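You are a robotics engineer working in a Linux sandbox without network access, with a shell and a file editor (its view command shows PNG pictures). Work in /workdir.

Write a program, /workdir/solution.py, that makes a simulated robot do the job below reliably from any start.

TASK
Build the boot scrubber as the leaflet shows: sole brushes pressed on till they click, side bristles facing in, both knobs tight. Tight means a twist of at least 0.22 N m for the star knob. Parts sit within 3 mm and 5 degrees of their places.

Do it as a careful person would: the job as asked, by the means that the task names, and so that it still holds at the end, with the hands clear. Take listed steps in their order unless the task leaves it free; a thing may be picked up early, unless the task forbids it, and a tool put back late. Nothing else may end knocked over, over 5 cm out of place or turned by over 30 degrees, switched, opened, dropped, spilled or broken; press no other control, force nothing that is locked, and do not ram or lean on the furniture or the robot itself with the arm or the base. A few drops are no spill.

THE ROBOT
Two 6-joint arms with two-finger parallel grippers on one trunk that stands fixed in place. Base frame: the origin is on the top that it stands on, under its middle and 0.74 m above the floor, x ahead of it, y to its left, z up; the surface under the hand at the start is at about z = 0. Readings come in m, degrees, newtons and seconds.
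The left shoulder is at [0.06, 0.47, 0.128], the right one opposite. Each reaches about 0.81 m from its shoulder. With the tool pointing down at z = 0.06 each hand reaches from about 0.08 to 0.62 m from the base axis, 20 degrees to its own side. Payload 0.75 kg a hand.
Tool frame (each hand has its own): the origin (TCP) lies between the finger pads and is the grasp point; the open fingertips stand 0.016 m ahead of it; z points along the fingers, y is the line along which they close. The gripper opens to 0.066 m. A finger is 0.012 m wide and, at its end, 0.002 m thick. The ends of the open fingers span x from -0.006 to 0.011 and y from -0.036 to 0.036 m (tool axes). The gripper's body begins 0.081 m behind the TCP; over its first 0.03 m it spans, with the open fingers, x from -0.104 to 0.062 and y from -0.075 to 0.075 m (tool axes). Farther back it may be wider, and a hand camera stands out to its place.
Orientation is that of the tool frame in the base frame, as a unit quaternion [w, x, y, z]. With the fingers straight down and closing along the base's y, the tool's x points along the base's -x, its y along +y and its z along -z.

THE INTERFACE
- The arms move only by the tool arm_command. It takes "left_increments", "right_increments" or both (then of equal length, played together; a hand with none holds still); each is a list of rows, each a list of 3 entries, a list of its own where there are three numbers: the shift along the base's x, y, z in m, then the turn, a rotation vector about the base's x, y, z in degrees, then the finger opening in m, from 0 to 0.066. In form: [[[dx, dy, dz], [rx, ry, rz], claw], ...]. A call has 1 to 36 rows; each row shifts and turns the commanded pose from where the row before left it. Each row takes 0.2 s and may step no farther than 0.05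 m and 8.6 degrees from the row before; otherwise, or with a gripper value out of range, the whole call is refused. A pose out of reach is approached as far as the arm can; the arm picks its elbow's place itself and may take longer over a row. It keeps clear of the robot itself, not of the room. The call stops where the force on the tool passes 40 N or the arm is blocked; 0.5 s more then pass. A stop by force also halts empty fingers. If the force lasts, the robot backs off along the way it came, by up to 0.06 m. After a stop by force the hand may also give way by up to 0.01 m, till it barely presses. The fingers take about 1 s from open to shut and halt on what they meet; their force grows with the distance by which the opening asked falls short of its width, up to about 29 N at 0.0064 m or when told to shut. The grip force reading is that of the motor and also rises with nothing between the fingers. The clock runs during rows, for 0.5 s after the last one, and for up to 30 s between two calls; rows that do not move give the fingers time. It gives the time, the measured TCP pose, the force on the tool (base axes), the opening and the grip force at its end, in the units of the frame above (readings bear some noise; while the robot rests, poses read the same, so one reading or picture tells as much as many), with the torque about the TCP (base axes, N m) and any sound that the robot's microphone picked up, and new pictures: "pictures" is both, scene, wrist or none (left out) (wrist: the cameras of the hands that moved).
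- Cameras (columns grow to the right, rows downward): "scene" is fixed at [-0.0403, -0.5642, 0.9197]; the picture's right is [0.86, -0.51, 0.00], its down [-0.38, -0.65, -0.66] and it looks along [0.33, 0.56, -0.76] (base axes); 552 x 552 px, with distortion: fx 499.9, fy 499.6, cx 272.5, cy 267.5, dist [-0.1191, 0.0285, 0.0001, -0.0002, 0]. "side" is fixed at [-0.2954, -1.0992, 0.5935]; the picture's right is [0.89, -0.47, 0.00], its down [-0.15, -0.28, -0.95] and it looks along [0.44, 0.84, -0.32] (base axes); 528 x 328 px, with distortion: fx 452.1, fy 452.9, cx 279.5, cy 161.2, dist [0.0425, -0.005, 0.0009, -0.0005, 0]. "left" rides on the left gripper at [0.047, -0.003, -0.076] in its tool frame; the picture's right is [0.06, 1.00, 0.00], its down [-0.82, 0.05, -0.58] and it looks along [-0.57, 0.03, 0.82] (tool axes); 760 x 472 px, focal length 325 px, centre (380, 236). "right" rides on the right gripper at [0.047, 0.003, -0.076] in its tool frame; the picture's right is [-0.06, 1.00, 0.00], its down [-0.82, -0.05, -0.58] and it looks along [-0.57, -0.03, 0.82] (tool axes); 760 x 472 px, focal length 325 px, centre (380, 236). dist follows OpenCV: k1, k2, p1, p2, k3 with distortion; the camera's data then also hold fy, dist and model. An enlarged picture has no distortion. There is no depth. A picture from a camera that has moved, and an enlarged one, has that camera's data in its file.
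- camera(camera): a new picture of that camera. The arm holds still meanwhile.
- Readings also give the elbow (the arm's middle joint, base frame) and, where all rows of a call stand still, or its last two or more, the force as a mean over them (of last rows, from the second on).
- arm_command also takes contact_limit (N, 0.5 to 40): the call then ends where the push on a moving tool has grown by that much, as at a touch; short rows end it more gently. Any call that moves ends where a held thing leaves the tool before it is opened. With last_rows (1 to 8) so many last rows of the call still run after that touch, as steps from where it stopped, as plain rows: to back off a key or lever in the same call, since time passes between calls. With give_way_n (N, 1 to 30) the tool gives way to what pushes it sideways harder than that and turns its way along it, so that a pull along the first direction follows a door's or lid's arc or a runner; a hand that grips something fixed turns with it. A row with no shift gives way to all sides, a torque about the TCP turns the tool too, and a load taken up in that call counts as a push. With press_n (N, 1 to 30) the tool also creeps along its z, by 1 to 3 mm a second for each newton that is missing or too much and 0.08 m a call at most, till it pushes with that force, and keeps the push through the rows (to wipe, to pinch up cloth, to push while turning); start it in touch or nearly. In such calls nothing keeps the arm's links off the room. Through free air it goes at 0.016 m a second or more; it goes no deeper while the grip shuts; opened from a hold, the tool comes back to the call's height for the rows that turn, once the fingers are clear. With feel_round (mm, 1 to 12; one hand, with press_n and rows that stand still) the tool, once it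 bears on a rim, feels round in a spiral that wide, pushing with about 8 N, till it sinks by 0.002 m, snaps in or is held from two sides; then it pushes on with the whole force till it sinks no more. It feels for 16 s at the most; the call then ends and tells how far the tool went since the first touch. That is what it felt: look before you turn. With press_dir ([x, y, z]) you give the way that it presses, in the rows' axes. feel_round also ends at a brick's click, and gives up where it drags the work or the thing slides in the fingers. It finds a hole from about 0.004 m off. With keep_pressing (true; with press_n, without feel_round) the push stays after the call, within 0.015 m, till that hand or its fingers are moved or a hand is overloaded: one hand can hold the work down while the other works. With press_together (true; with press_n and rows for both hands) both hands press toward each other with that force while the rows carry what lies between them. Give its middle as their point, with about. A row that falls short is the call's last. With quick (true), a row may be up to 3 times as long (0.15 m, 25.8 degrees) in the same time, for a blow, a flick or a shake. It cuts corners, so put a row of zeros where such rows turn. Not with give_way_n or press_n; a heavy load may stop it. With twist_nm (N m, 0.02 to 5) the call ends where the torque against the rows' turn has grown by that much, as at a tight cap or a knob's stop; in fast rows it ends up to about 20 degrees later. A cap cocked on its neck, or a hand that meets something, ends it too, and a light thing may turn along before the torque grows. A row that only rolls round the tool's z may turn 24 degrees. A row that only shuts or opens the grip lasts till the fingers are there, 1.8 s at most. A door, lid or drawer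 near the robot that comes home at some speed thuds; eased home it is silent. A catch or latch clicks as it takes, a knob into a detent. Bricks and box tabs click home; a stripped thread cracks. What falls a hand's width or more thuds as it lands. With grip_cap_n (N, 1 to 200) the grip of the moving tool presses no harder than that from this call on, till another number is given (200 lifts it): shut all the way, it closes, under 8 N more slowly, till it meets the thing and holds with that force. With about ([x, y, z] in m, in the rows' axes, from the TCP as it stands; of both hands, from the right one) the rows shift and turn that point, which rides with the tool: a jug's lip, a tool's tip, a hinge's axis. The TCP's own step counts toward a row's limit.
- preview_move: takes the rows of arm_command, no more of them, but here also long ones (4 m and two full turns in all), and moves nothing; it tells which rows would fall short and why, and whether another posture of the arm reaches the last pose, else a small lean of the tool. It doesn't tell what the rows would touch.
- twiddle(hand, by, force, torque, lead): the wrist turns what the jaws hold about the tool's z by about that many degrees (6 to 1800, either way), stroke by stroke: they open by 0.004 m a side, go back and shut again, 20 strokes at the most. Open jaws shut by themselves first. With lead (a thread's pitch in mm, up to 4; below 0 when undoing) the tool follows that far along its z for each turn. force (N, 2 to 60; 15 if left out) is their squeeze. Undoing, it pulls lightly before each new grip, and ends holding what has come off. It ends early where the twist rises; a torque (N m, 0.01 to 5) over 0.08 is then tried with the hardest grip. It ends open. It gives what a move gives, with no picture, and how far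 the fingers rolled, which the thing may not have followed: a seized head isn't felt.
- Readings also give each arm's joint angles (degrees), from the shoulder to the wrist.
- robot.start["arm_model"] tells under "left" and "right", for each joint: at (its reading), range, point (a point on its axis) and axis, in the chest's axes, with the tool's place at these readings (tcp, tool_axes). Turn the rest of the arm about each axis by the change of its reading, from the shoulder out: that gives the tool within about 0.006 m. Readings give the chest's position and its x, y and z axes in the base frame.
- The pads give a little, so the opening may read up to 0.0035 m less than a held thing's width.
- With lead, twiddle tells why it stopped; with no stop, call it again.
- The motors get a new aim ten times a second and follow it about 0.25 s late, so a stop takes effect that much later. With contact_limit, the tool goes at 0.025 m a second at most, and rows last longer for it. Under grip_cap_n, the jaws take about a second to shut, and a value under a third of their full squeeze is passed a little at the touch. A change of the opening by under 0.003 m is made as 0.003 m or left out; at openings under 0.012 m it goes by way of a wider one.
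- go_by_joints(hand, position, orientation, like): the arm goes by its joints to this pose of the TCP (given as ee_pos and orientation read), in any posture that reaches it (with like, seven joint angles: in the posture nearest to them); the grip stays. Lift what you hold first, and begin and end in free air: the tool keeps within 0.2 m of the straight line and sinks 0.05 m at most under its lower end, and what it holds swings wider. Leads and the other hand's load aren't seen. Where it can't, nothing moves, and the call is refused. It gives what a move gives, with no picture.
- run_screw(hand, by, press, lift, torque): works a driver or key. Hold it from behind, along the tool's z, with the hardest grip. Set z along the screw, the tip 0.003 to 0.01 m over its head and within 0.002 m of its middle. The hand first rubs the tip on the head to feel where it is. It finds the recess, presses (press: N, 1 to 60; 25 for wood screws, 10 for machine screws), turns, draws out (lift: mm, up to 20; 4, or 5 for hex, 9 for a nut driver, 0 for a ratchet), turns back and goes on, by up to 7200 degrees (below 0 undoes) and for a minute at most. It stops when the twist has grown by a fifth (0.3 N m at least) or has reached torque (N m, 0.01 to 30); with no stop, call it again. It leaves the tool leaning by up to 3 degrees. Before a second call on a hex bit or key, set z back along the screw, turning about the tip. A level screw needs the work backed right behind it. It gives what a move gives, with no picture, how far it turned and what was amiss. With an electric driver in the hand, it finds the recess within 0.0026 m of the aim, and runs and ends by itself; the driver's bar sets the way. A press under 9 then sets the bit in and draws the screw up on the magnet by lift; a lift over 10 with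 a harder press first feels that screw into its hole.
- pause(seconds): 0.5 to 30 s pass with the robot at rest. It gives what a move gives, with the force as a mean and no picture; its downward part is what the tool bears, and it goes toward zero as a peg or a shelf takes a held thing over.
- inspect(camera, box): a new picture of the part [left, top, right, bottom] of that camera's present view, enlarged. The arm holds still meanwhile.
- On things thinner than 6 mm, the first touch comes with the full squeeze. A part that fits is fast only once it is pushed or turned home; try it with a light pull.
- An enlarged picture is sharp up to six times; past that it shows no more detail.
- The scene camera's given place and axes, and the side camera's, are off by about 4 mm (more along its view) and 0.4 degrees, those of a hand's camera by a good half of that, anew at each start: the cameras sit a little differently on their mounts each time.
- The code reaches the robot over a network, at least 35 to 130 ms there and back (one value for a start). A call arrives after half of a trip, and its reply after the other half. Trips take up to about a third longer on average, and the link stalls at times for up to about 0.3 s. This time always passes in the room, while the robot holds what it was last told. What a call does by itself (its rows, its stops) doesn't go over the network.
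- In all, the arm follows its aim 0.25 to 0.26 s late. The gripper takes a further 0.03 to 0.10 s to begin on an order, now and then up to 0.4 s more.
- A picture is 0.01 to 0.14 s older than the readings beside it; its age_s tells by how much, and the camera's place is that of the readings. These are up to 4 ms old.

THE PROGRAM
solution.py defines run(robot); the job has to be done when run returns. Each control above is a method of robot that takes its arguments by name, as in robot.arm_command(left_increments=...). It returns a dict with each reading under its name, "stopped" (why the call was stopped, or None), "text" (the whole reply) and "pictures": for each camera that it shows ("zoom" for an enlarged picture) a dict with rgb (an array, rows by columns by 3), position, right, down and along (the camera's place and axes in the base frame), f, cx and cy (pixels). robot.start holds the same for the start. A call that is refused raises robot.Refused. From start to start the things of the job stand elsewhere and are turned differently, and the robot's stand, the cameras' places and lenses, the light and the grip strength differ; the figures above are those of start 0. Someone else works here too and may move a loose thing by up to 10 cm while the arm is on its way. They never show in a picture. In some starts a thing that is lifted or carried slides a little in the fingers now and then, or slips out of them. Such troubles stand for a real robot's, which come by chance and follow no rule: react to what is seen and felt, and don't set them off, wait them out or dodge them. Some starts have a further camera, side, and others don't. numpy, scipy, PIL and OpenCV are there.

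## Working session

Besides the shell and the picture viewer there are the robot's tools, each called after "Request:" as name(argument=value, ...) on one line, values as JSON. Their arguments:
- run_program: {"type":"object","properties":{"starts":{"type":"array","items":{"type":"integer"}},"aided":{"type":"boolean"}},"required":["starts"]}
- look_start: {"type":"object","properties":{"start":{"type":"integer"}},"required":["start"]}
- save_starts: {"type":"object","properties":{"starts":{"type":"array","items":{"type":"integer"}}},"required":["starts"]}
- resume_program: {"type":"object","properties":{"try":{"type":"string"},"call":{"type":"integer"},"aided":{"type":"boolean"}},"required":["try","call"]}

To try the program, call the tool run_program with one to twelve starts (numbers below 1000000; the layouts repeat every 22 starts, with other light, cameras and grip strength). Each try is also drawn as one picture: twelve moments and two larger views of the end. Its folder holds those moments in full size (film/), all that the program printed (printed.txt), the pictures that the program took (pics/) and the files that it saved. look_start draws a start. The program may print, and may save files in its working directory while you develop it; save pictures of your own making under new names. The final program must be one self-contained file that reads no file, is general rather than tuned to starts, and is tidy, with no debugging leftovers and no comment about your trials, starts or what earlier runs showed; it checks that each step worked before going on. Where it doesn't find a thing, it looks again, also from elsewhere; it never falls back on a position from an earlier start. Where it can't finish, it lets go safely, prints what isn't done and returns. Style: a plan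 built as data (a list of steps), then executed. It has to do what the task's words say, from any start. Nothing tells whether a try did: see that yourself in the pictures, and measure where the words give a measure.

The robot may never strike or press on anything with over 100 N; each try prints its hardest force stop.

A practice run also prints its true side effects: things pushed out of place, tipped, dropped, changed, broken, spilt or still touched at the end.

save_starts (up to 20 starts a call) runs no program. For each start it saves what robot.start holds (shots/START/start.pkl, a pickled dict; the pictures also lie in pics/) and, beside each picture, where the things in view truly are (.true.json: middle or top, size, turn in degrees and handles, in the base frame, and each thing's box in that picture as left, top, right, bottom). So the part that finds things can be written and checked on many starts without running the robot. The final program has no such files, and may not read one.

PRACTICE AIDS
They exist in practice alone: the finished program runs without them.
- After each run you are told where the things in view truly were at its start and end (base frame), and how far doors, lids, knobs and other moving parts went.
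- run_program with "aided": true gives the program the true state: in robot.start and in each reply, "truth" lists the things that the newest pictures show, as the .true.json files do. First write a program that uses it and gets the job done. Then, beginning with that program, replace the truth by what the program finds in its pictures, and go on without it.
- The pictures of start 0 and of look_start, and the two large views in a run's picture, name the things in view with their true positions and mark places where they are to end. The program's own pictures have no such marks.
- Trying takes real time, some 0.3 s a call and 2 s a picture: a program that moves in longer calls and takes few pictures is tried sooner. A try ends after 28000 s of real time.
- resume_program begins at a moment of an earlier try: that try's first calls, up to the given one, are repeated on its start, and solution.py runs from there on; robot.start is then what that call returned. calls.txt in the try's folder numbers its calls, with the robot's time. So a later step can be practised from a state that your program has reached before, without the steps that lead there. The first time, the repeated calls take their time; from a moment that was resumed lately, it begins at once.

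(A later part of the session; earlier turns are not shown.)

```bash
cd /workdir; wc -l src/*; cat src/g_work.py
```

```text
    72 src/a_geom.py
   456 src/b_vision.py
   194 src/c_parts.py
    79 src/d_kin.py
   226 src/e_arm.py
   377 src/f_bench.py
   356 src/g_work.py
   317 src/h_job.py
  2077 total


# ---------------------------------------------------------------- picking up and setting down

LIFT, CELL, STEEPEST, NEAR_THE_WALL = 0.06, 0.005, -0.45, (0.45, 0.53)
IN_HAND_DOUBT = (4, 0.5, 1), (0.5, 4, 0.5)
SLIDES = [at(x, 0, z + 10) @ turn(Y, swing) @ at(z=-10) for x in either_way(12) for z in (-7, 0, 7, 14) for swing in either_way(12)]


class Move:
    """An arm, a grip, the openings for taking and letting go, and where the thing goes; source is where it was taken."""

    def __init__(self, arm, grip, taking, leaving, target, cost):
        self.arm, self.grip, self.taking, self.leaving = arm, grip, taking, leaving
        self.target, self.cost, self.source = target, cost, None


def raised(place, height):
    return pose(height * Z) @ place


class Handler(Bench):
    """Finds, picks up, turns and sets down the loose parts."""

    def stance(self, arm, tool, thing, rise):
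        """The cost of working at this pose of the tool, with room to back off and to rise; None if out of reach."""
        if tool[2, 2] > STEEPEST:
            return None
        postures = []
        for place in (tool, tool @ thing.kind.back_off, raised(tool, rise)):
            postures.append(arm.reach(place))
            if postures[-1] is None or np.abs(postures[-1] - postures[0]).max() > 45:
                return None
        return 2 * max(arm.strain(q) for q in postures) + abs(postures[0][3]) / 60

    def leeway(self, arm, tool, thing, openings, rise):
        """The first of these openings that is clear of all else at this pose, and a cost for a close shave; None if none is."""
        away, gaps = (tool @ thing.kind.back_off, raised(tool, rise)), []
        if any(self.clearance(arm, arm.reach(place), openings[-1], (thing,)) < 0.006 for place in away):
            return None
        for k, opening in enumerate(openings):
            gaps.append((min(0.008, self.clearance(arm, arm.reach(tool), opening, (thing,))) - k * MM, k))
            if gaps[-1][0] >= 0.004:
                break
        gap, k = max(gaps)
        if gap + k * MM < 0.0015 or not all(arm.allows(place, openings[k]) for place in (tool, *away)):
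            return None
        return openings[k], (0.008 - gap) / 0.003

    def plan(self, thing, place, grips, targets, rise, accept=lambda target: True, lift=LIFT):
        """The cheapest move of a thing from a pose to one of the (target, cost) pairs; None if there is none."""
        picks = [(grip.cost + at_pick, arm, grip) for arm in self.arms.values() for grip in grips
                 for at_pick in [self.stance(arm, place @ grip.tool, thing, lift)] if at_pick is not None]
        accepted = functools.cache(lambda k: accept(targets[k][0]))
        best, limit, least = None, np.inf, min(extra for _, extra in targets)
        for at_pick, arm, grip in sorted(picks, key=lambda option: option[0]):
            wide, narrow = ([min(WIDE, width + spare * MM) for spare in spares]
                            for width, spares in ((grip.gape, (22, 15, 9)), (grip.width, (11, 7))))
            taking = at_pick + least < limit and self.leeway(arm, place @ grip.tool, thing, wide, lift)
            if not taking:
                continue
            posture = arm.reach(place @ grip.tool)
            options = [(at_pick + taking[1] + extra + at_target + np.abs(arm.reach(target @ grip.held) - posture).max() / 200, k)
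                       for k, (target, extra) in enumerate(targets)
                       for at_target in [self.stance(arm, target @ grip.held, thing, rise)] if at_target is not None]
            for cost, k in sorted(options):
                target = targets[k][0]
                leaving = cost < limit and self.leeway(arm, target @ grip.held, thing, narrow, rise)
                if leaving and cost + leaving[1] < limit + 0.5 and accepted(k):
                    best = Move(arm, grip, taking[0], leaving[0], target, cost + leaving[1])
                    limit = best.cost - 0.5
        if rise == 0.04 or sys._getframe(1).f_code.co_name != "leads_on": note("plan", thing.kind.name, len(picks), *([round(limit, 1), best.arm.side, fmt(best.grip.tool), fmt(best.target), best.taking, best.leaving] if best else []))  #D
        return best

    def levels(self):
        """The flat tops that things can stand on: the pose of each, its half sizes and its paint."""
        levels = [(np.eye(4), (1, 1), STEEL), (self.frame.place @ at(z=PLATE_TOP), (0.127, 0.102), GREEN)]
        if self.board.place is not None:
            levels.append((self.board.place @ at(z=BOARD_TOP), (0.082, 0.117), WOOD))
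        if len(self.soles()) == 3:
            levels.append((self.frame.place @ at(0, ROW_Y, PLATE_TOP + SOLE_TOP), (0.064, 0.072), None))
        return levels

    def ground(self, thing):
        """Measures a thing anew as standing on the level under it, if it was seen within a few mm of that or below."""
        kind, corners = thing.kind, carry(thing.place, thing.kind.shape.corners)
        heights = np.sort(corners[:, 2])
        footing = (corners[corners[:, 2] < heights[0] + 0.003] + thing.middle) / 2
        level = max(place[2, 3] for place, half, _ in self.levels() if (np.abs(carry(inv(place), footing)[:, :2]) < half).all(1).any())
        flat = heights[3] - heights[0] < 0.003
        if heights[0] < (level + 0.0045 if flat else 0):
            guess = raised(thing.place, level - heights[:4].mean() if flat else -heights[0])
            thing.place = Fit(kind.shape, guess, thing.views, kind.doubt(guess, 0.2), self.shapes((thing,)), (5, 2.5, 1.2)).place
        note("ground", level, heights[:4] * 1000, thing.place)  #D

    def level_places(self, thing, views):
        """For each level that things can be set on: its height, and maps of where it is and of the room above it."""
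        cells = grid(*WORK_AREA, CELL)
        size = len(np.unique(cells[:, 1])), len(np.unique(cells[:, 0]))
        shapes = self.shapes((thing,)) + self.room[1:] + [arm.body()[0] for arm in self.arms.values()]
        for place, half, paint in self.levels():
            height = place[2, 3]
            points = cells + height * Z
            ground, right, seen = (np.abs(carry(inv(place), points)[:, :2]) < half).all(1), 0, 0
            for view in views if paint is not None else ():
                eye, pixels = view.camera[:3, 3], view.project(points)
                shown = view.shows(pixels) & (cast(self.shapes(), eye, points + 0.003 * Z - eye)[0] > 1)
                right, seen = right + shown * pick(view.paints[paint], pixels), seen + shown
            free = np.pad(np.ones(np.subtract(size, 2), np.uint8), 1)
            for corners in (carry(where, solid.corners) for shape, where in shapes for solid in shape.solids):
                if corners[:, 2].max() > height + 0.004 and corners[:, 2].min() < height + 0.07:
                    cv2.fillConvexPoly(free, cv2.convexHull(np.int32(((corners - cells[0])[:, :2] / CELL).round())), 0)
            ground = cv2.medianBlur(np.float32(ground & (right >= 0.5 * seen)).reshape(size), 3)
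            yield height, ground, cv2.distanceTransform(free, cv2.DIST_L2, 5) * CELL

    def free_places(self, thing, rests, levels):
        """Poses in which a thing could be set down, each with a cost, the cheapest first."""
        spots, found = grid(*WORK_AREA, 3 * CELL), []
        for (height, ground, room), yaw in itertools.product(levels, range(0, 360, 15)):
            for rest in rests:
                place = turn(Z, yaw) @ rest
                low, high = (extreme(carry(rest, thing.kind.shape.corners), axis=0) for extreme in (np.min, np.max))
                outline = np.array([(x, y, 0) for x in np.linspace(low[0], high[0], 5) for y in np.linspace(low[1], high[1], 9)])
                middle = outline.mean(0)
                whole, core = (((spots - spots[0])[:, None] + carry(turn(Z, yaw), middle + (outline - middle) * scale))[..., :2] / CELL
                               for scale in (1, 0.8))
                gaps = pick(room, whole, cv2.BORDER_CONSTANT).min(1)
                good = np.flatnonzero((pick(ground, core, cv2.BORDER_CONSTANT).min(1) > 0.5) & (gaps > 0.009))
                costs = 0.03 / gaps[good] + np.linalg.norm(spots[good] - thing.middle, axis=1) + self.chance.random(len(good))
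                costs += ramp(spots[good, 1], *NEAR_THE_WALL)
                found += [(pose(spots[i] + height * Z) @ place, cost) for i, cost in zip(good, costs)]
        return sorted(found, key=lambda option: option[1])

    def stagings(self, thing):
        """Grips, each lot with a batch of places to set a thing down at, the most useful first."""
        kind = thing.kind
        if kind is BAR:
            yield kind.rough, [(self.frame.place @ at(0, ROW_Y + way * 63, PLATE_TOP + SOLE_TOP) @ turn(Z, yaw) @ rest, 0)
                               for way in (-1, 1) for yaw in (0, 180) for rest, _ in kind.rests]
            return
        levels = list(self.level_places(thing, thing.views + self.last_overview))
        as_it_lies = [kind.lying(pose(rotation=thing.place[:3, :3]))]
        for stage, grips in [*((stage, kind.grips) for stage in kind.stages), (as_it_lies, kind.grips + kind.rough)]:
            grips = [grip for grip in grips
                     if any(self.stance(arm, thing.place @ grip.tool, thing, LIFT) is not None for arm in self.arms.values())]
            steepness = [min([(rest @ grip.held)[2, 2] for grip in grips], default=0) for rest in stage]
            rests = [stage[k] for k in np.argsort(steepness) if steepness[k] < STEEPEST]
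            for start in range(0, len(rests), 3):
                places = self.free_places(thing, rests[start:start + 3], levels)
                note("stage", len(rests), len(places))  #D
                for count in (150, 600) if places else ():
                    yield grips, places[:count // 3] + places[count // 3::len(places) // count + 1]

    def plan_stage(self, thing, goals, rise):
        """A move that sets a thing down where, and in a way that, it is nearer to being fitted; None if there is none."""
        kind = thing.kind

        def leads_on(target):
            place = kind.settled(target)
            if kind is BAR or any(place[2, :3] @ (rest @ twin)[2, :3] > 0.99 for rest in kind.stages[0] for twin in kind.twins):
                return self.plan(thing, place, kind.fitting, goals, rise) is not None
            return self.plan(thing, place, kind.grips, [(place, 0)], 0) is not None

        return first(self.plan(thing, thing.place, grips, places, 0.04, leads_on) for grips, places in self.stagings(thing))

    def set_down(self, move):
        arm, (thing, hold) = move.arm, move.arm.load
        tool = move.target @ inv(hold)
        self.travel(arm, raised(tool, 0.04))
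        self.check_grip(move)
        arm.close_in(tool, -Z, (20, 9), contact_limit=20)
        for height in (2, -2, -5):
            arm.close_in(tool, -Z, (height,), free=False)
            note("set", height, e6(arm.tool, tool), arm.force)  #D
            if offset(arm.tool, tool)[2] > (height + 2.5) * MM:
                break
        arm.relax()
        self.let_go(move)
        thing.place = thing.kind.settled(thing.place)

    def plan_drag(self, thing):
        """A move that draws a thing, with the fingertips on top of it, to where it can be gripped; None if there is none."""
        kind, above = thing.kind, thing.middle + 0.2 * Z
        shapes = self.room + self.shapes((thing,)) + [arm.body()[0] for arm in self.arms.values()]
        top = above - Z * min(0.2, *cast([(kind.shape, thing.place)], above, -Z[None])[0])
        grips = [Grip(inv(thing.place) @ pose(top) @ turn(Z, yaw) @ turn(Y, lean) @ DOWN @ at(z=-16), 0, abs(lean) / 20)
                 for yaw in range(0, 360, 30) for lean in either_way(18, 36)]

        def gaps(step):
            return np.array([shape.gap(place, carry(thing.place, kind.shape.probes) + step) for shape, place in shapes])

        needed, steps = gaps(0).clip(max=0.003) - 0.002, [far * turn(Z, way)[:3, 0] for far in (0.04, 0.07) for way in range(0, 360, 30)]
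        places = [pose(step) @ thing.place for step in steps if all((gaps(step * k / 4) > needed).all() for k in range(1, 5))]
        targets = [(place, move.cost) for place in places if (move := self.plan(thing, place, kind.grips + kind.rough, [(place, 0)], 0))]
        return self.plan(thing, thing.place, grips, targets, 0.04) if targets else None

    def drag(self, thing, move):
        arm, tool = move.arm, thing.place @ move.grip.tool
        self.make_room(arm)
        self.travel(arm, tool @ thing.kind.back_off, move.leaving)
        arm.close_in(tool, tool[:3, 2], (20, 9))
        arm.close_in(tool, tool[:3, 2], (0,), free=False)
        arm.press(5, [STILL] * 6 + [offset(move.target, thing.place) / 18] * 18 + [STILL] * 2)
        note("dragged", e6(arm.tool, tool), e6(move.target, thing.place), arm.force)  #D
        arm.press(1, give_way_n=1)
        thing.place = between(thing.place, move.target, 0.7)
        arm.go(raised(arm.tool, 0.04), 0.012, free=False)

    def nearest_arm(self, thing):
        return min(self.arms.values(), key=lambda arm: np.linalg.norm(thing.middle - arm.linkage.shoulder) - 0.05 * (arm is self.left))

    def look_round(self, thing, arm, elevation=62):
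        """Views of a thing from two opposite sides."""
        if thing.kind is KNOB:
            distance, across = 0.2, heading(thing.middle - arm.linkage.shoulder) + 90
        else:
            distance, across = 0.27, heading(thing.place[:3, 0 if thing.kind is BAR else 1]) + 90
        across += self.chance.uniform(-40, 40) * (self.setbacks > 0)
        return self.look(arm, thing.middle, distance, (across, across + 180), elevation)

    def on_frame(self, thing):
        return (np.abs(carry(inv(self.frame.place), thing.middle)[:2]) < FRAME.shape.box[1][:2]).all()

    def still_perched(self, thing):
        """Whether a thing that was left on the frame or on another part is still there; measures it anew if so."""
        shape, others = thing.kind.shape, self.shapes((thing,))
        if not self.on_frame(thing) or (thing.kind is not BAR and carry(thing.place, shape.corners)[:, 2].min() < 0.015):
            return False
        fit = Fit(shape, sharpen(shape, thing.place, thing.views, 0.008), thing.views, (5, 5), others)
        note("perched", fit.quality, fit.place)  #D
        thing.place = fit.place
        return fit.quality > 0.4 and agreement(shape, fit.place, thing.views, thing.kind.paint, others)[0] > 0.6

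    def examine(self, thing):
        """Looks closely at a thing, and all round if it isn't where it was."""
        for attempt in range(3):
            if thing.place is None:
                self.survey(thorough=attempt > 0)
            if thing.place is not None:
                middle, thing.views = thing.middle, self.look_round(thing, self.nearest_arm(thing))
                area = [(v - 0.05, v + 0.05) for v in middle[:2]]
                found = thing.views and (thing.laid and self.still_perched(thing) or self.seek(thing, thing.views, area))
                snap(thing.kind.name[:5], thing.views, [(thing.kind.shape, thing.place)] if found else [], middle)  #D
                if found:
                    return self.ground(thing)
                thing.place, thing.laid = None, False
        raise Setback(f"the {thing.kind.name} wasn't found")

    def grasp(self, thing, move):
        """Checks from just above that the thing is still there, and grips it."""
        arm, kind = move.arm, thing.kind
        self.make_room(arm)
        back = thing.place @ move.grip.tool @ kind.back_off
        self.travel(arm, back, WIDE if self.clearance(arm, arm.reach(back, SLACK), WIDE) > 0.004 else move.taking)
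        views = [self.hand_view(arm)] + [view.seen_from(view.camera, (1.5, 0.3)) for view in thing.views]
        fit = Fit(kind.shape, thing.place, views, kind.doubt(thing.place, 0.3), self.shapes((thing,)), (6, 3, 1.5))
        note("pre", fit.place, fit.qualities, e6(fit.place, thing.place))  #D
        snap("pre", views[:1], [(kind.shape, fit.place)])  #D
        if fit.qualities[0] < 0.3:
            thing.place = None
            raise Setback(f"the {kind.name} has moved")
        thing.place, tool = fit.place, fit.place @ move.grip.tool
        arm.claw = move.taking
        arm.close_in(tool, tool[:3, 2], kind.back_off[2, 3] / MM * np.array([-0.73, -0.53]))
        for _ in range(2):
            arm.close_in(tool, tool[:3, 2], (-3 if kind is BAR else 0,), free=False, contact_limit=20)
            miss = offset(inv(tool) @ arm.tool, np.eye(4))
            note("at grip", miss * 1000, arm.force)  #D
            if np.linalg.norm(miss[:3]) < 0.006:
                arm.fingers(0)
                note("shut", arm.opening, move.grip.width, arm.force, e6(arm.tool, tool))  #D
                return inv(move.grip.held @ shift(miss[0], 0, miss[2]))
        raise Setback(f"the fingers didn't get round the {kind.name}")

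    def take(self, thing, move):
        arm = move.arm
        arm.load = thing, self.grasp(thing, move)
        self.last_move, move.source, thing.laid = move, arm.tool @ arm.load[1], False
        self.check_grip(move)
        arm.go(raised(arm.tool, LIFT), 0.012)
        thing.place = None
        note("lifted", arm.opening, arm.force)  #D
        self.check_grip(move)

    @staticmethod
    def check_grip(move):
        if not max(0.0008, move.grip.width - 0.009) < move.arm.opening < move.grip.width + 0.005:
            raise Setback("the part isn't held as it should be")

    @staticmethod
    def let_go(move):
        arm, (thing, hold) = move.arm, move.arm.load
        thing.place, thing.laid, arm.load = arm.tool @ hold, True, None
        arm.fingers(move.leaving)
        note("let go", thing.place, arm.force, arm.clicks)  #D
        arm.go(arm.tool @ thing.kind.back_off, 0.01)

    def check_frame(self):
        """Makes sure by the scene camera where the frame is, and with it what is fitted to it."""
        riders = [part for part in self.parts if part.fitted]

        def confirmed(guess):
            others = self.shapes((self.frame, *riders)) + [(part.kind.shape, guess @ part.seat) for part in riders]
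            fit = Fit(FRAME.shape, guess, [self.scene_view(carry(guess, FRAME.shape.corners))], ((5, 5, 0.1), (0.05, 0.05, 2)), others)
            note("frame", fit.quality, e6(fit.place, self.frame.place))  #D
            if fit.quality > 0.4:
                self.frame.place = fit.place
                for part in riders:
                    part.place = fit.place @ part.seat
            return fit.quality > 0.4

        if not confirmed(self.frame.place):
            whole = Shape(FRAME.shape.solids + [solid.moved(part.seat) for part in riders for solid in part.kind.shape.solids])
            found = self.hunt(Kind("scrubber", whole, GREEN, (0, 0, 0), UPRIGHT, halo=None), self.overview(), WORK_AREA, self.standing())
            if found is None or not confirmed(levelled(found)):
                raise Setback("the frame wasn't found")

    def measure(self, thing, guess, views, doubt, axes, more=(), wider=()):
        """Fits the frame and a part near it to views by a hand and one by the scene camera, all as the first view has them.

        more: further views of the frame alone, from nearly the same posture as the first; wider: guesses to try if the first fails.
        """
        shape, others = thing.kind.shape, self.shapes((self.frame, thing))
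        views = [*views, self.scene_view(np.vstack([carry(self.frame.place, FRAME.shape.corners), carry(guess, shape.corners)]))]
        bare = [view.without([(shape, guess)], 6).seen_from(view.camera, (2, 0.2) if k else (0.01, 0.001))
                for k, view in enumerate(views)]
        frame = Fit(FRAME.shape, self.frame.place, bare + [view.seen_from(view.camera, (0.3, 0.05)) for view in more],
                    ((3, 3, 1), (0.3, 0.3, 1)), others, (6, 3, 1.5))
        views = [view.seen_from(frame.cameras[k], (0.3, 0.01) if k else (0.5, 0.05)) for k, view in enumerate(views)]
        fit = functools.partial(Fit, shape, views=views, doubt=doubt, others=others + [(FRAME.shape, frame.place)], axes=axes)
        part = fit(guess)
        if part.quality < 0.6:
            note("wider", part.quality, part.qualities)  #D
            part = max([part, *map(fit, wider)], key=lambda other: other.quality + 0.12 * (other is part))
        note("measure", frame.qualities, e6(frame.place, self.frame.place), part.qualities, e6(inv(axes) @ part.place, inv(axes) @ guess))  #D
        snap("hover", [v.seen_from(c) for v, c in zip(views, part.cameras)], [(shape, part.place), (FRAME.shape, frame.place)])  #D
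        if frame.quality < 0.3:
            raise Setback("the frame has moved")
        return frame, part

    def line_up(self, move, seat, rise):
        """Holds the part over its seat, measures it and the frame there, and gives the tool's pose that seats it."""
        arm, (thing, hold) = move.arm, move.arm.load
        self.check_frame()
        hover, more = raised(self.frame.place @ seat, rise) @ inv(hold), []
        higher = first(q for height in (0.07, 0.04) for q in [arm.reach(raised(hover, height))]
                       if q is not None and self.clearance(arm, q, arm.opening, load=arm.load) > 0.012)
        if higher is not None:
            self.travel(arm, arm.linkage.tool(higher))
            more = [self.hand_view(arm).without([(thing.kind.shape, arm.tool @ hold)], 6)]
        self.travel(arm, hover)
        self.check_grip(move)
        frame, part = self.measure(thing, arm.tool @ hold, [self.hand_view(arm)], IN_HAND_DOUBT, arm.tool, more,
                                   [arm.tool @ slide @ hold for slide in SLIDES])
        arm.load = thing, inv(arm.tool) @ part.place
        return frame.place @ seat @ inv(arm.load[1])
```

```bash
cd /workdir; cat src/h_job.py
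```

```text
# ---------------------------------------------------------------- fitting the parts

TIGHT_ENOUGH, STROKE, KNOB_OPENING, PRESS_OPENING = 0.38, 240, 0.054, 0.012
TO_AND_FRO = np.repeat([1, -1, -1, 1], 3)
PRESSES = [(14, 0), (22, 0), (22, 1)], [(26, 1), (30, 1.4), (30, 2)]
PRESSING = grips_across((0, 0, SOLE_TOP), X, -Z, 0, 0, (0,), either_way(12, 24))


class Fitter(Handler):
    """Brings each part to its seat on the frame and makes it fast."""

    def __init__(self, robot):
        super().__init__(robot)
        self.placed, self.last_move = {}, None
        self.bar_ends = itertools.cycle([at(90), turn(Z, 180) @ at(90)])

    def fetch(self, thing, seat, step):
        """Picks a part up in a grip that suits its seat, setting it down on the way as often as that takes."""
        for _ in range(6):
            self.examine(thing)
            goals = [(self.frame.place @ seat @ twin, 0) for twin in thing.kind.twins]
            if move := self.plan(thing, thing.place, thing.kind.fitting, goals, step.rise * MM):
                self.take(thing, move)
                return move
            if move := self.plan_stage(thing, goals, step.rise * MM):
                self.take(thing, move)
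                self.set_down(move)
            elif move := self.plan_drag(thing):
                self.drag(thing, move)
            else:
                break
        raise Setback(f"there is no way to get hold of the {thing.kind.name}")

    # ---- ways of joining; tool is the pose of the tool that seats the held part

    @staticmethod
    def height(arm, tool):
        return offset(arm.tool, tool)[2] / MM

    def tip_in(self, arm, tool, meet):
        """Starts the bar in its slots: one end first, which is pushed against its slot's end while the other is lowered."""
        hold = arm.load[1] @ next(self.bar_ends)

        def held(along, aside, height, swing, tilt):
            return tool @ hold @ at(along, aside, height) @ turn(Z, swing) @ turn(Y, tilt) @ inv(hold)

        arm.close_in(held(-4.5, 0, 0, 0, 4), -Z, meet + np.array([18, 10, 4]))
        way = [held(-4.5, 1.5 * np.sin(np.pi * k / 3), meet + 2 - 8 * k / 18, 0, 4) for k in range(1, 19)]
        way += [held(along, 0, meet - 6, 0, 4) for along in range(-3, 4)]
        way += [held(3, 0, meet - 6, 0.6 * np.sin(np.pi * k / 3), 4 - 4.5 * k / 24) for k in range(1, 25)]
        arm.follow([arm.linkage.joints(place, arm.joints) for place in way], free=False)
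        arm.close_in(tool, -Z, (meet - 10,), free=False)
        note("tipped", e6(arm.tool, tool), arm.force, arm.opening)  #D
        return self.height(arm, tool) < meet - 3.5

    def engage(self, arm, tool, meet):
        """Whether the held part could be started on its pins or stud, which it meets so many mm above its seat."""
        arm.close_in(tool, -Z, meet + np.array([18, 10, 4]), contact_limit=20)
        note("over", e6(arm.tool, tool))  #D
        arm.close_in(tool, -Z, (meet - 7,), free=False)
        note("lower", meet - 7, e6(arm.tool, tool), arm.force, arm.opening)  #D
        if self.height(arm, tool) > meet - 3.5:
            arm.press(7, [STILL] * 3, feel_round=4)
            note("felt", e6(arm.tool, tool), arm.force, arm.opening)  #D
        return self.height(arm, tool) < meet - 3.5 and np.linalg.norm(offset(arm.tool, tool)[:2]) < 0.006

    def unclicked(self):
        """How many of the sole brushes on the frame weren't heard to click home, or were heard to come off again."""
        return len(self.soles()) - self.left.clicks - self.right.clicks

    def click_home(self):
        """Presses on the middle of each sole brush, the newest first, as long as a click is due; rocks it where it jams."""
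        soles = [thing for thing in reversed(self.placed.values()) if thing in self.soles()]
        for presses, sole in itertools.product(PRESSES, soles):
            due = self.unclicked()
            move = due > 0 and self.plan(sole, sole.place, PRESSING, [(sole.place, 0)], 0.09, lift=0.09)
            if move:
                arm, tool, across = move.arm, sole.place @ move.grip.tool, sole.place[:3, 0]
                self.make_room(arm)
                self.travel(arm, raised(tool, 0.09), PRESS_OPENING)
                arm.close_in(tool, -Z, (40, 20, 10, 5))
                arm.close_in(tool, -Z, (-2,), free=False)
                note("on it", e6(arm.tool, tool), arm.force, arm.opening)  #D
                for force, rock in presses:
                    if self.unclicked() >= due:
                        inward = across * np.sign(offset(tool, arm.tool)[:3] @ across)
                        arm.press(force, [np.r_[way * rock * MM * inward, 0, 0, 0] for way in TO_AND_FRO])
                        note("press", force, e6(arm.tool, tool), arm.force, arm.clicks)  #D
                arm.press(1, give_way_n=1)
                arm.go(raised(tool, 0.09), 0.012, free=False)
                note("off", e6(arm.tool, raised(tool, 0.09)))  #D
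                self.last_move = move

    def slide_home(self, arm, tool):
        """Pushes the part down gently, rocking it about the upright where it sticks."""
        heights = [self.height(arm, tool)]
        for force, rock in ((6, 0), (6, 0), (8, 0.7), (8, 1.3), (12, 1.3)):
            rows = [np.r_[0, 0, 0, np.radians(rock * way) * Z] for way in TO_AND_FRO]
            arm.press(force, rows + [STILL] * 6, give_way_n=2)
            heights.append(self.height(arm, tool))
            note("slid", force, rock, e6(arm.tool, tool), arm.force, arm.opening)  #D
            if heights[-1] < 2.5 and heights[-2] - heights[-1] < 0.5:
                break
        arm.press(1, give_way_n=1)
        note("eased", e6(arm.tool, tool), arm.force)  #D
        return heights[-1] < 3.5

    def roll_range(self, arm, q, knob):
        """The least and the most that the wrist may be wound to from a posture over a knob."""
        start, ends = (q - arm.zeros)[5] * arm.linkage.mirror, []
        for way in (-10, 10):
            end = start
            while abs(end + way) < 168 and self.clearance(
                    arm, q + ROLL * (end + way - start) * arm.linkage.mirror, KNOB_OPENING, (knob,)) > 0.006:
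                end += way
            ends.append(end)
        return ends

    def start_thread(self, arm, tool):
        room = self.roll_range(arm, arm.joints, arm.load[0])[1] - arm.wound
        arm.roll(min(room, 120), twist_nm=0.15)
        note("started", room, e6(arm.tool, tool), arm.force, arm.twist)  #D
        arm.press(1, give_way_n=1)
        return True

    def regrip(self, move, posture, degrees):
        """Lets go of the knob, winds the wrist back by whole lobes, and grips it again."""
        arm, middle = move.arm, move.arm.linkage.tool(posture)
        arm.centre_on(posture)
        arm.fingers(KNOB_OPENING)
        for swings in ((-degrees,), (60, -60), (60, -60)):
            for swing in swings:
                arm.roll(swing)
            arm.lag = np.where(ROLL, arm.lag, arm.lag + 0.8 * (arm.aim - arm.q - arm.lag))
            note("back", e6(arm.tool, middle)[:3])  #D
            if apart(arm.tool, middle)[0] < 0.0035:
                break
            arm.centre_on(posture)
        arm.fingers(0)
        self.check_grip(move)

    def plan_turning(self, knob):
        """The grip on a seated knob that leaves the wrist the most room to roll."""
        def merit(move):
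            return min(np.ptp(self.roll_range(move.arm, move.arm.reach(knob.place @ move.grip.tool), knob)), STROKE + 60) / 30 - move.cost

        moves = [self.plan(knob, knob.place, [grip], [(knob.place, 0)], 0, lift=0) for grip in KNOB.fitting]
        if not any(moves):
            raise Setback("there is no way to get hold of the star knob")
        return max(filter(None, moves), key=merit)

    def tighten(self, knob):
        """Turns a knob stroke by stroke till it meets its seat, and on in small steps till the twist is enough."""
        move = self.plan_turning(knob)
        arm = move.arm
        self.grasp(knob, move)
        self.check_grip(move)
        keep(self, arm=arm.side)  #D
        middle, (least, most), idle = knob.place @ move.grip.tool, self.roll_range(arm, arm.joints, knob), []
        middle[2, 3] = (self.frame.place @ STUD_ENDS[0] @ move.grip.tool)[2, 3] + 0.002
        posture = arm.linkage.joints(middle, arm.joints)
        note("range", least, most, arm.wound)  #D
        for _ in range(int(3600 / np.clip(most - least - 60, 60, STROKE))):
            met = arm.roll(min(most - arm.wound, STROKE), twist_nm=0.12)["stopped"]
            note("stroke", arm.wound, e6(arm.tool, middle)[:3], arm.force, arm.twist, arm.opening, met and met[:30])  #D
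            if not met:
                idle.append(arm.twist)
            enough = TIGHT_ENOUGH + np.clip(np.median(idle or [0.05]), 0, 0.15)
            for _ in range(12 if met else 0):
                if arm.twist < enough and arm.wound < most:
                    arm.roll(3)
                    note("nip", arm.wound, arm.twist)  #D
            if arm.twist >= enough:
                arm.fingers(KNOB_OPENING)
                arm.go(arm.tool @ KNOB.back_off, 0.01)
                knob.place = pose(knob.place[:3, 3], (arm.tool @ inv(move.grip.tool))[:3, :3])
                return
            self.regrip(move, posture, min(STROKE, (arm.wound - least) // 60 * 60))
        raise Setback("the star knob didn't get tight")

    # ---- steps

    def put_on(self, step):
        """Fetches a part, joins it to a free seat and lets go of it."""
        self.survey()
        seats = [seat for seat in step.seats if all(apart(seat, part.seat)[0] > 0.02 for part in self.placed.values())]
        seat = max(seats, key=lambda seat: np.linalg.norm((self.frame.place @ seat)[:3, 3] - self.right.linkage.shoulder))

        def rank(part):
            if part.place is None:
                return 3 * part.tries + 2
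            return -99 if self.on_frame(part) else 3 * part.tries - part.place[2, 2]

        thing = min((part for part in self.parts if part.kind is step.kind and not part.fitted), key=rank)
        thing.tries += 1
        move = self.fetch(thing, seat, step)
        seat = min((seat @ twin for twin in thing.kind.twins), key=lambda seat: apart(self.frame.place @ seat, move.target)[1])
        keep(self, seat=seat, step=PLAN.index(step))  #D
        self.join(move, seat, step)

    def join(self, move, seat, step):
        arm, thing = move.arm, move.arm.load[0]
        for _ in range(5):
            try:
                tool = self.line_up(move, seat, step.rise * MM)
                if step.start(self, arm, tool, step.meet) and step.join(self, arm, tool):
                    self.placed[step], thing.seat = thing, seat
                    return self.let_go(move)
            except Setback:
                note("trouble", sys.exc_info()[1])  #D
                if thing.fitted:
                    raise
            self.check_grip(move)
            sunk = (self.frame.place @ seat)[2, 3] + (step.meet + 12) * MM - (arm.tool @ arm.load[1])[2, 3]
            arm.go(raised(arm.tool, max(sunk, 0)), 0.008)
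        raise Setback(f"the {thing.kind.name} wouldn't go on")

    def check_seat(self, step, highest):
        """Looks whether a step's part sits in its place, so many mm above it at the most; if not, it counts as loose."""
        thing, arm = self.placed[step], self.last_move.arm
        seat = min(step.seats, key=lambda seat: apart(seat, thing.seat)[0])
        thing.place = self.frame.place @ thing.seat if thing.place is None else thing.place
        thing.place = raised(thing.place, max(0, (self.frame.place @ seat)[2, 3] - thing.place[2, 3]))
        thing.views = self.look_round(thing, arm, 50)
        self.park(arm)
        doubt = (2, 2, 4), (2, 2, 10 if thing.kind is KNOB else 2)
        frame, part = self.measure(thing, thing.place, thing.views, doubt, self.frame.place)
        found = inv(frame.place) @ part.place
        miss = min((offset(found, seat @ twin) for twin in thing.kind.twins), key=lambda miss: np.linalg.norm(miss[3:]))
        askew = np.degrees(np.linalg.norm(miss[3:5 if thing.kind is KNOB else 6]))
        note("SEAT", thing.kind.name, part.quality, miss * np.repeat([1000, 57.3], 3))  #D
        thing.place, thing.seat = self.frame.place @ found, found
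        if part.quality < 0.25 or np.linalg.norm(miss[:2]) > 0.004 or miss[2] > highest * MM or askew > 5 + highest / 2:
            del self.placed[step]
            thing.seat = None
            raise Setback(f"the {thing.kind.name} isn't in its place")

    def carry_out(self, step):
        self.check_frame()
        if step not in self.placed:
            self.put_on(step)
        if step.kind is KNOB:
            self.check_seat(step, 10)
            self.tighten(self.placed[step])
        self.click_home()
        self.check_seat(step, 4)
        if self.unclicked() > 0:
            raise Setback("a sole brush hasn't clicked home")
        self.placed[step].views = []

    def recover(self):
        """Puts back what is still held, and gets the hands clear."""
        for arm in self.arms.values():
            if arm.load:
                move = self.last_move
                try:
                    self.check_grip(move)
                    move.target, move.leaving = move.source, move.taking
                    self.set_down(move)
                except Setback:
                    if arm.load:
                        arm.load[0].place, arm.load = None, None
            if apart(arm.tool, PARKED[arm.side])[0] > 0.03:
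                arm.fingers(max(arm.claw, arm.opening + 0.012))
                self.draw_back(arm)
                self.park(arm)

    def persist(self, action, *arguments):
        """Whether an action could be brought off within a few tries."""
        for self.setbacks in range(8):
            try:
                action(*arguments)
                return True
            except (Setback, self.robot.Refused) as trouble:
                note("SETBACK", trouble)  #D
                print("Setback:", trouble)
            try:
                self.recover()
            except (Setback, self.robot.Refused) as trouble:
                note("SETBACK in recover", trouble)  #D
                print("Setback:", trouble)
        return False


# ---------------------------------------------------------------- the plan

class Step:
    """One part to fit. meet: its height over its seat, in mm, where it first touches; rise: where it is lined up."""

    def __init__(self, what, kind, seats, start, join, meet, rise):
        self.what, self.kind, self.seats, self.start, self.join, self.meet, self.rise = what, kind, seats, start, join, meet, rise


OUTER_PINS = [at(s * PIN_GAP, ROW_Y, PLATE_TOP) for s in (-1, 1)]
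FACING_IN = [at(s * STUD_X, ROW_Y, PEDESTAL_TOP + SIDE_HALF) @ turn(Z, 90 + 90 * s) for s in (-1, 1)]
STUD_ENDS = [at(s * STUD_X, ROW_Y, PEDESTAL_TOP + 2 * SIDE_HALF) for s in (-1, 1)]
PLAN = [
    Step("yellow sole brush on the middle pins", YELLOW_SOLE, [at(0, ROW_Y, PLATE_TOP)], Fitter.engage, Fitter.slide_home, 12, 63),
    Step("first black sole brush on outer pins", BLACK_SOLE, OUTER_PINS, Fitter.engage, Fitter.slide_home, 12, 63),
    Step("second black sole brush on outer pins", BLACK_SOLE, OUTER_PINS, Fitter.engage, Fitter.slide_home, 12, 63),
    Step("mud bar in its slots", BAR, [at(0, SLOT_Y, PLATE_TOP)], Fitter.tip_in, Fitter.slide_home, 34.5, 60),
    Step("first side brush on its stud", SIDE_BRUSH, FACING_IN, Fitter.engage, Fitter.slide_home, 62.2, 88),
    Step("second side brush on its stud", SIDE_BRUSH, FACING_IN, Fitter.engage, Fitter.slide_home, 62.2, 88),
    Step("first star knob tight", KNOB, STUD_ENDS, Fitter.engage, Fitter.start_thread, 13, 36),
    Step("second star knob tight", KNOB, STUD_ENDS, Fitter.engage, Fitter.start_thread, 13, 36),
]


def run(robot):
    fitter, to_do = Fitter(robot), list(PLAN)
    if fitter.persist(fitter.get_bearings):
        while to_do and fitter.persist(fitter.carry_out, to_do[0]):
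            print("Done:", to_do.pop(0).what)
    for step in to_do:
        print("Not done:", step.what)
```

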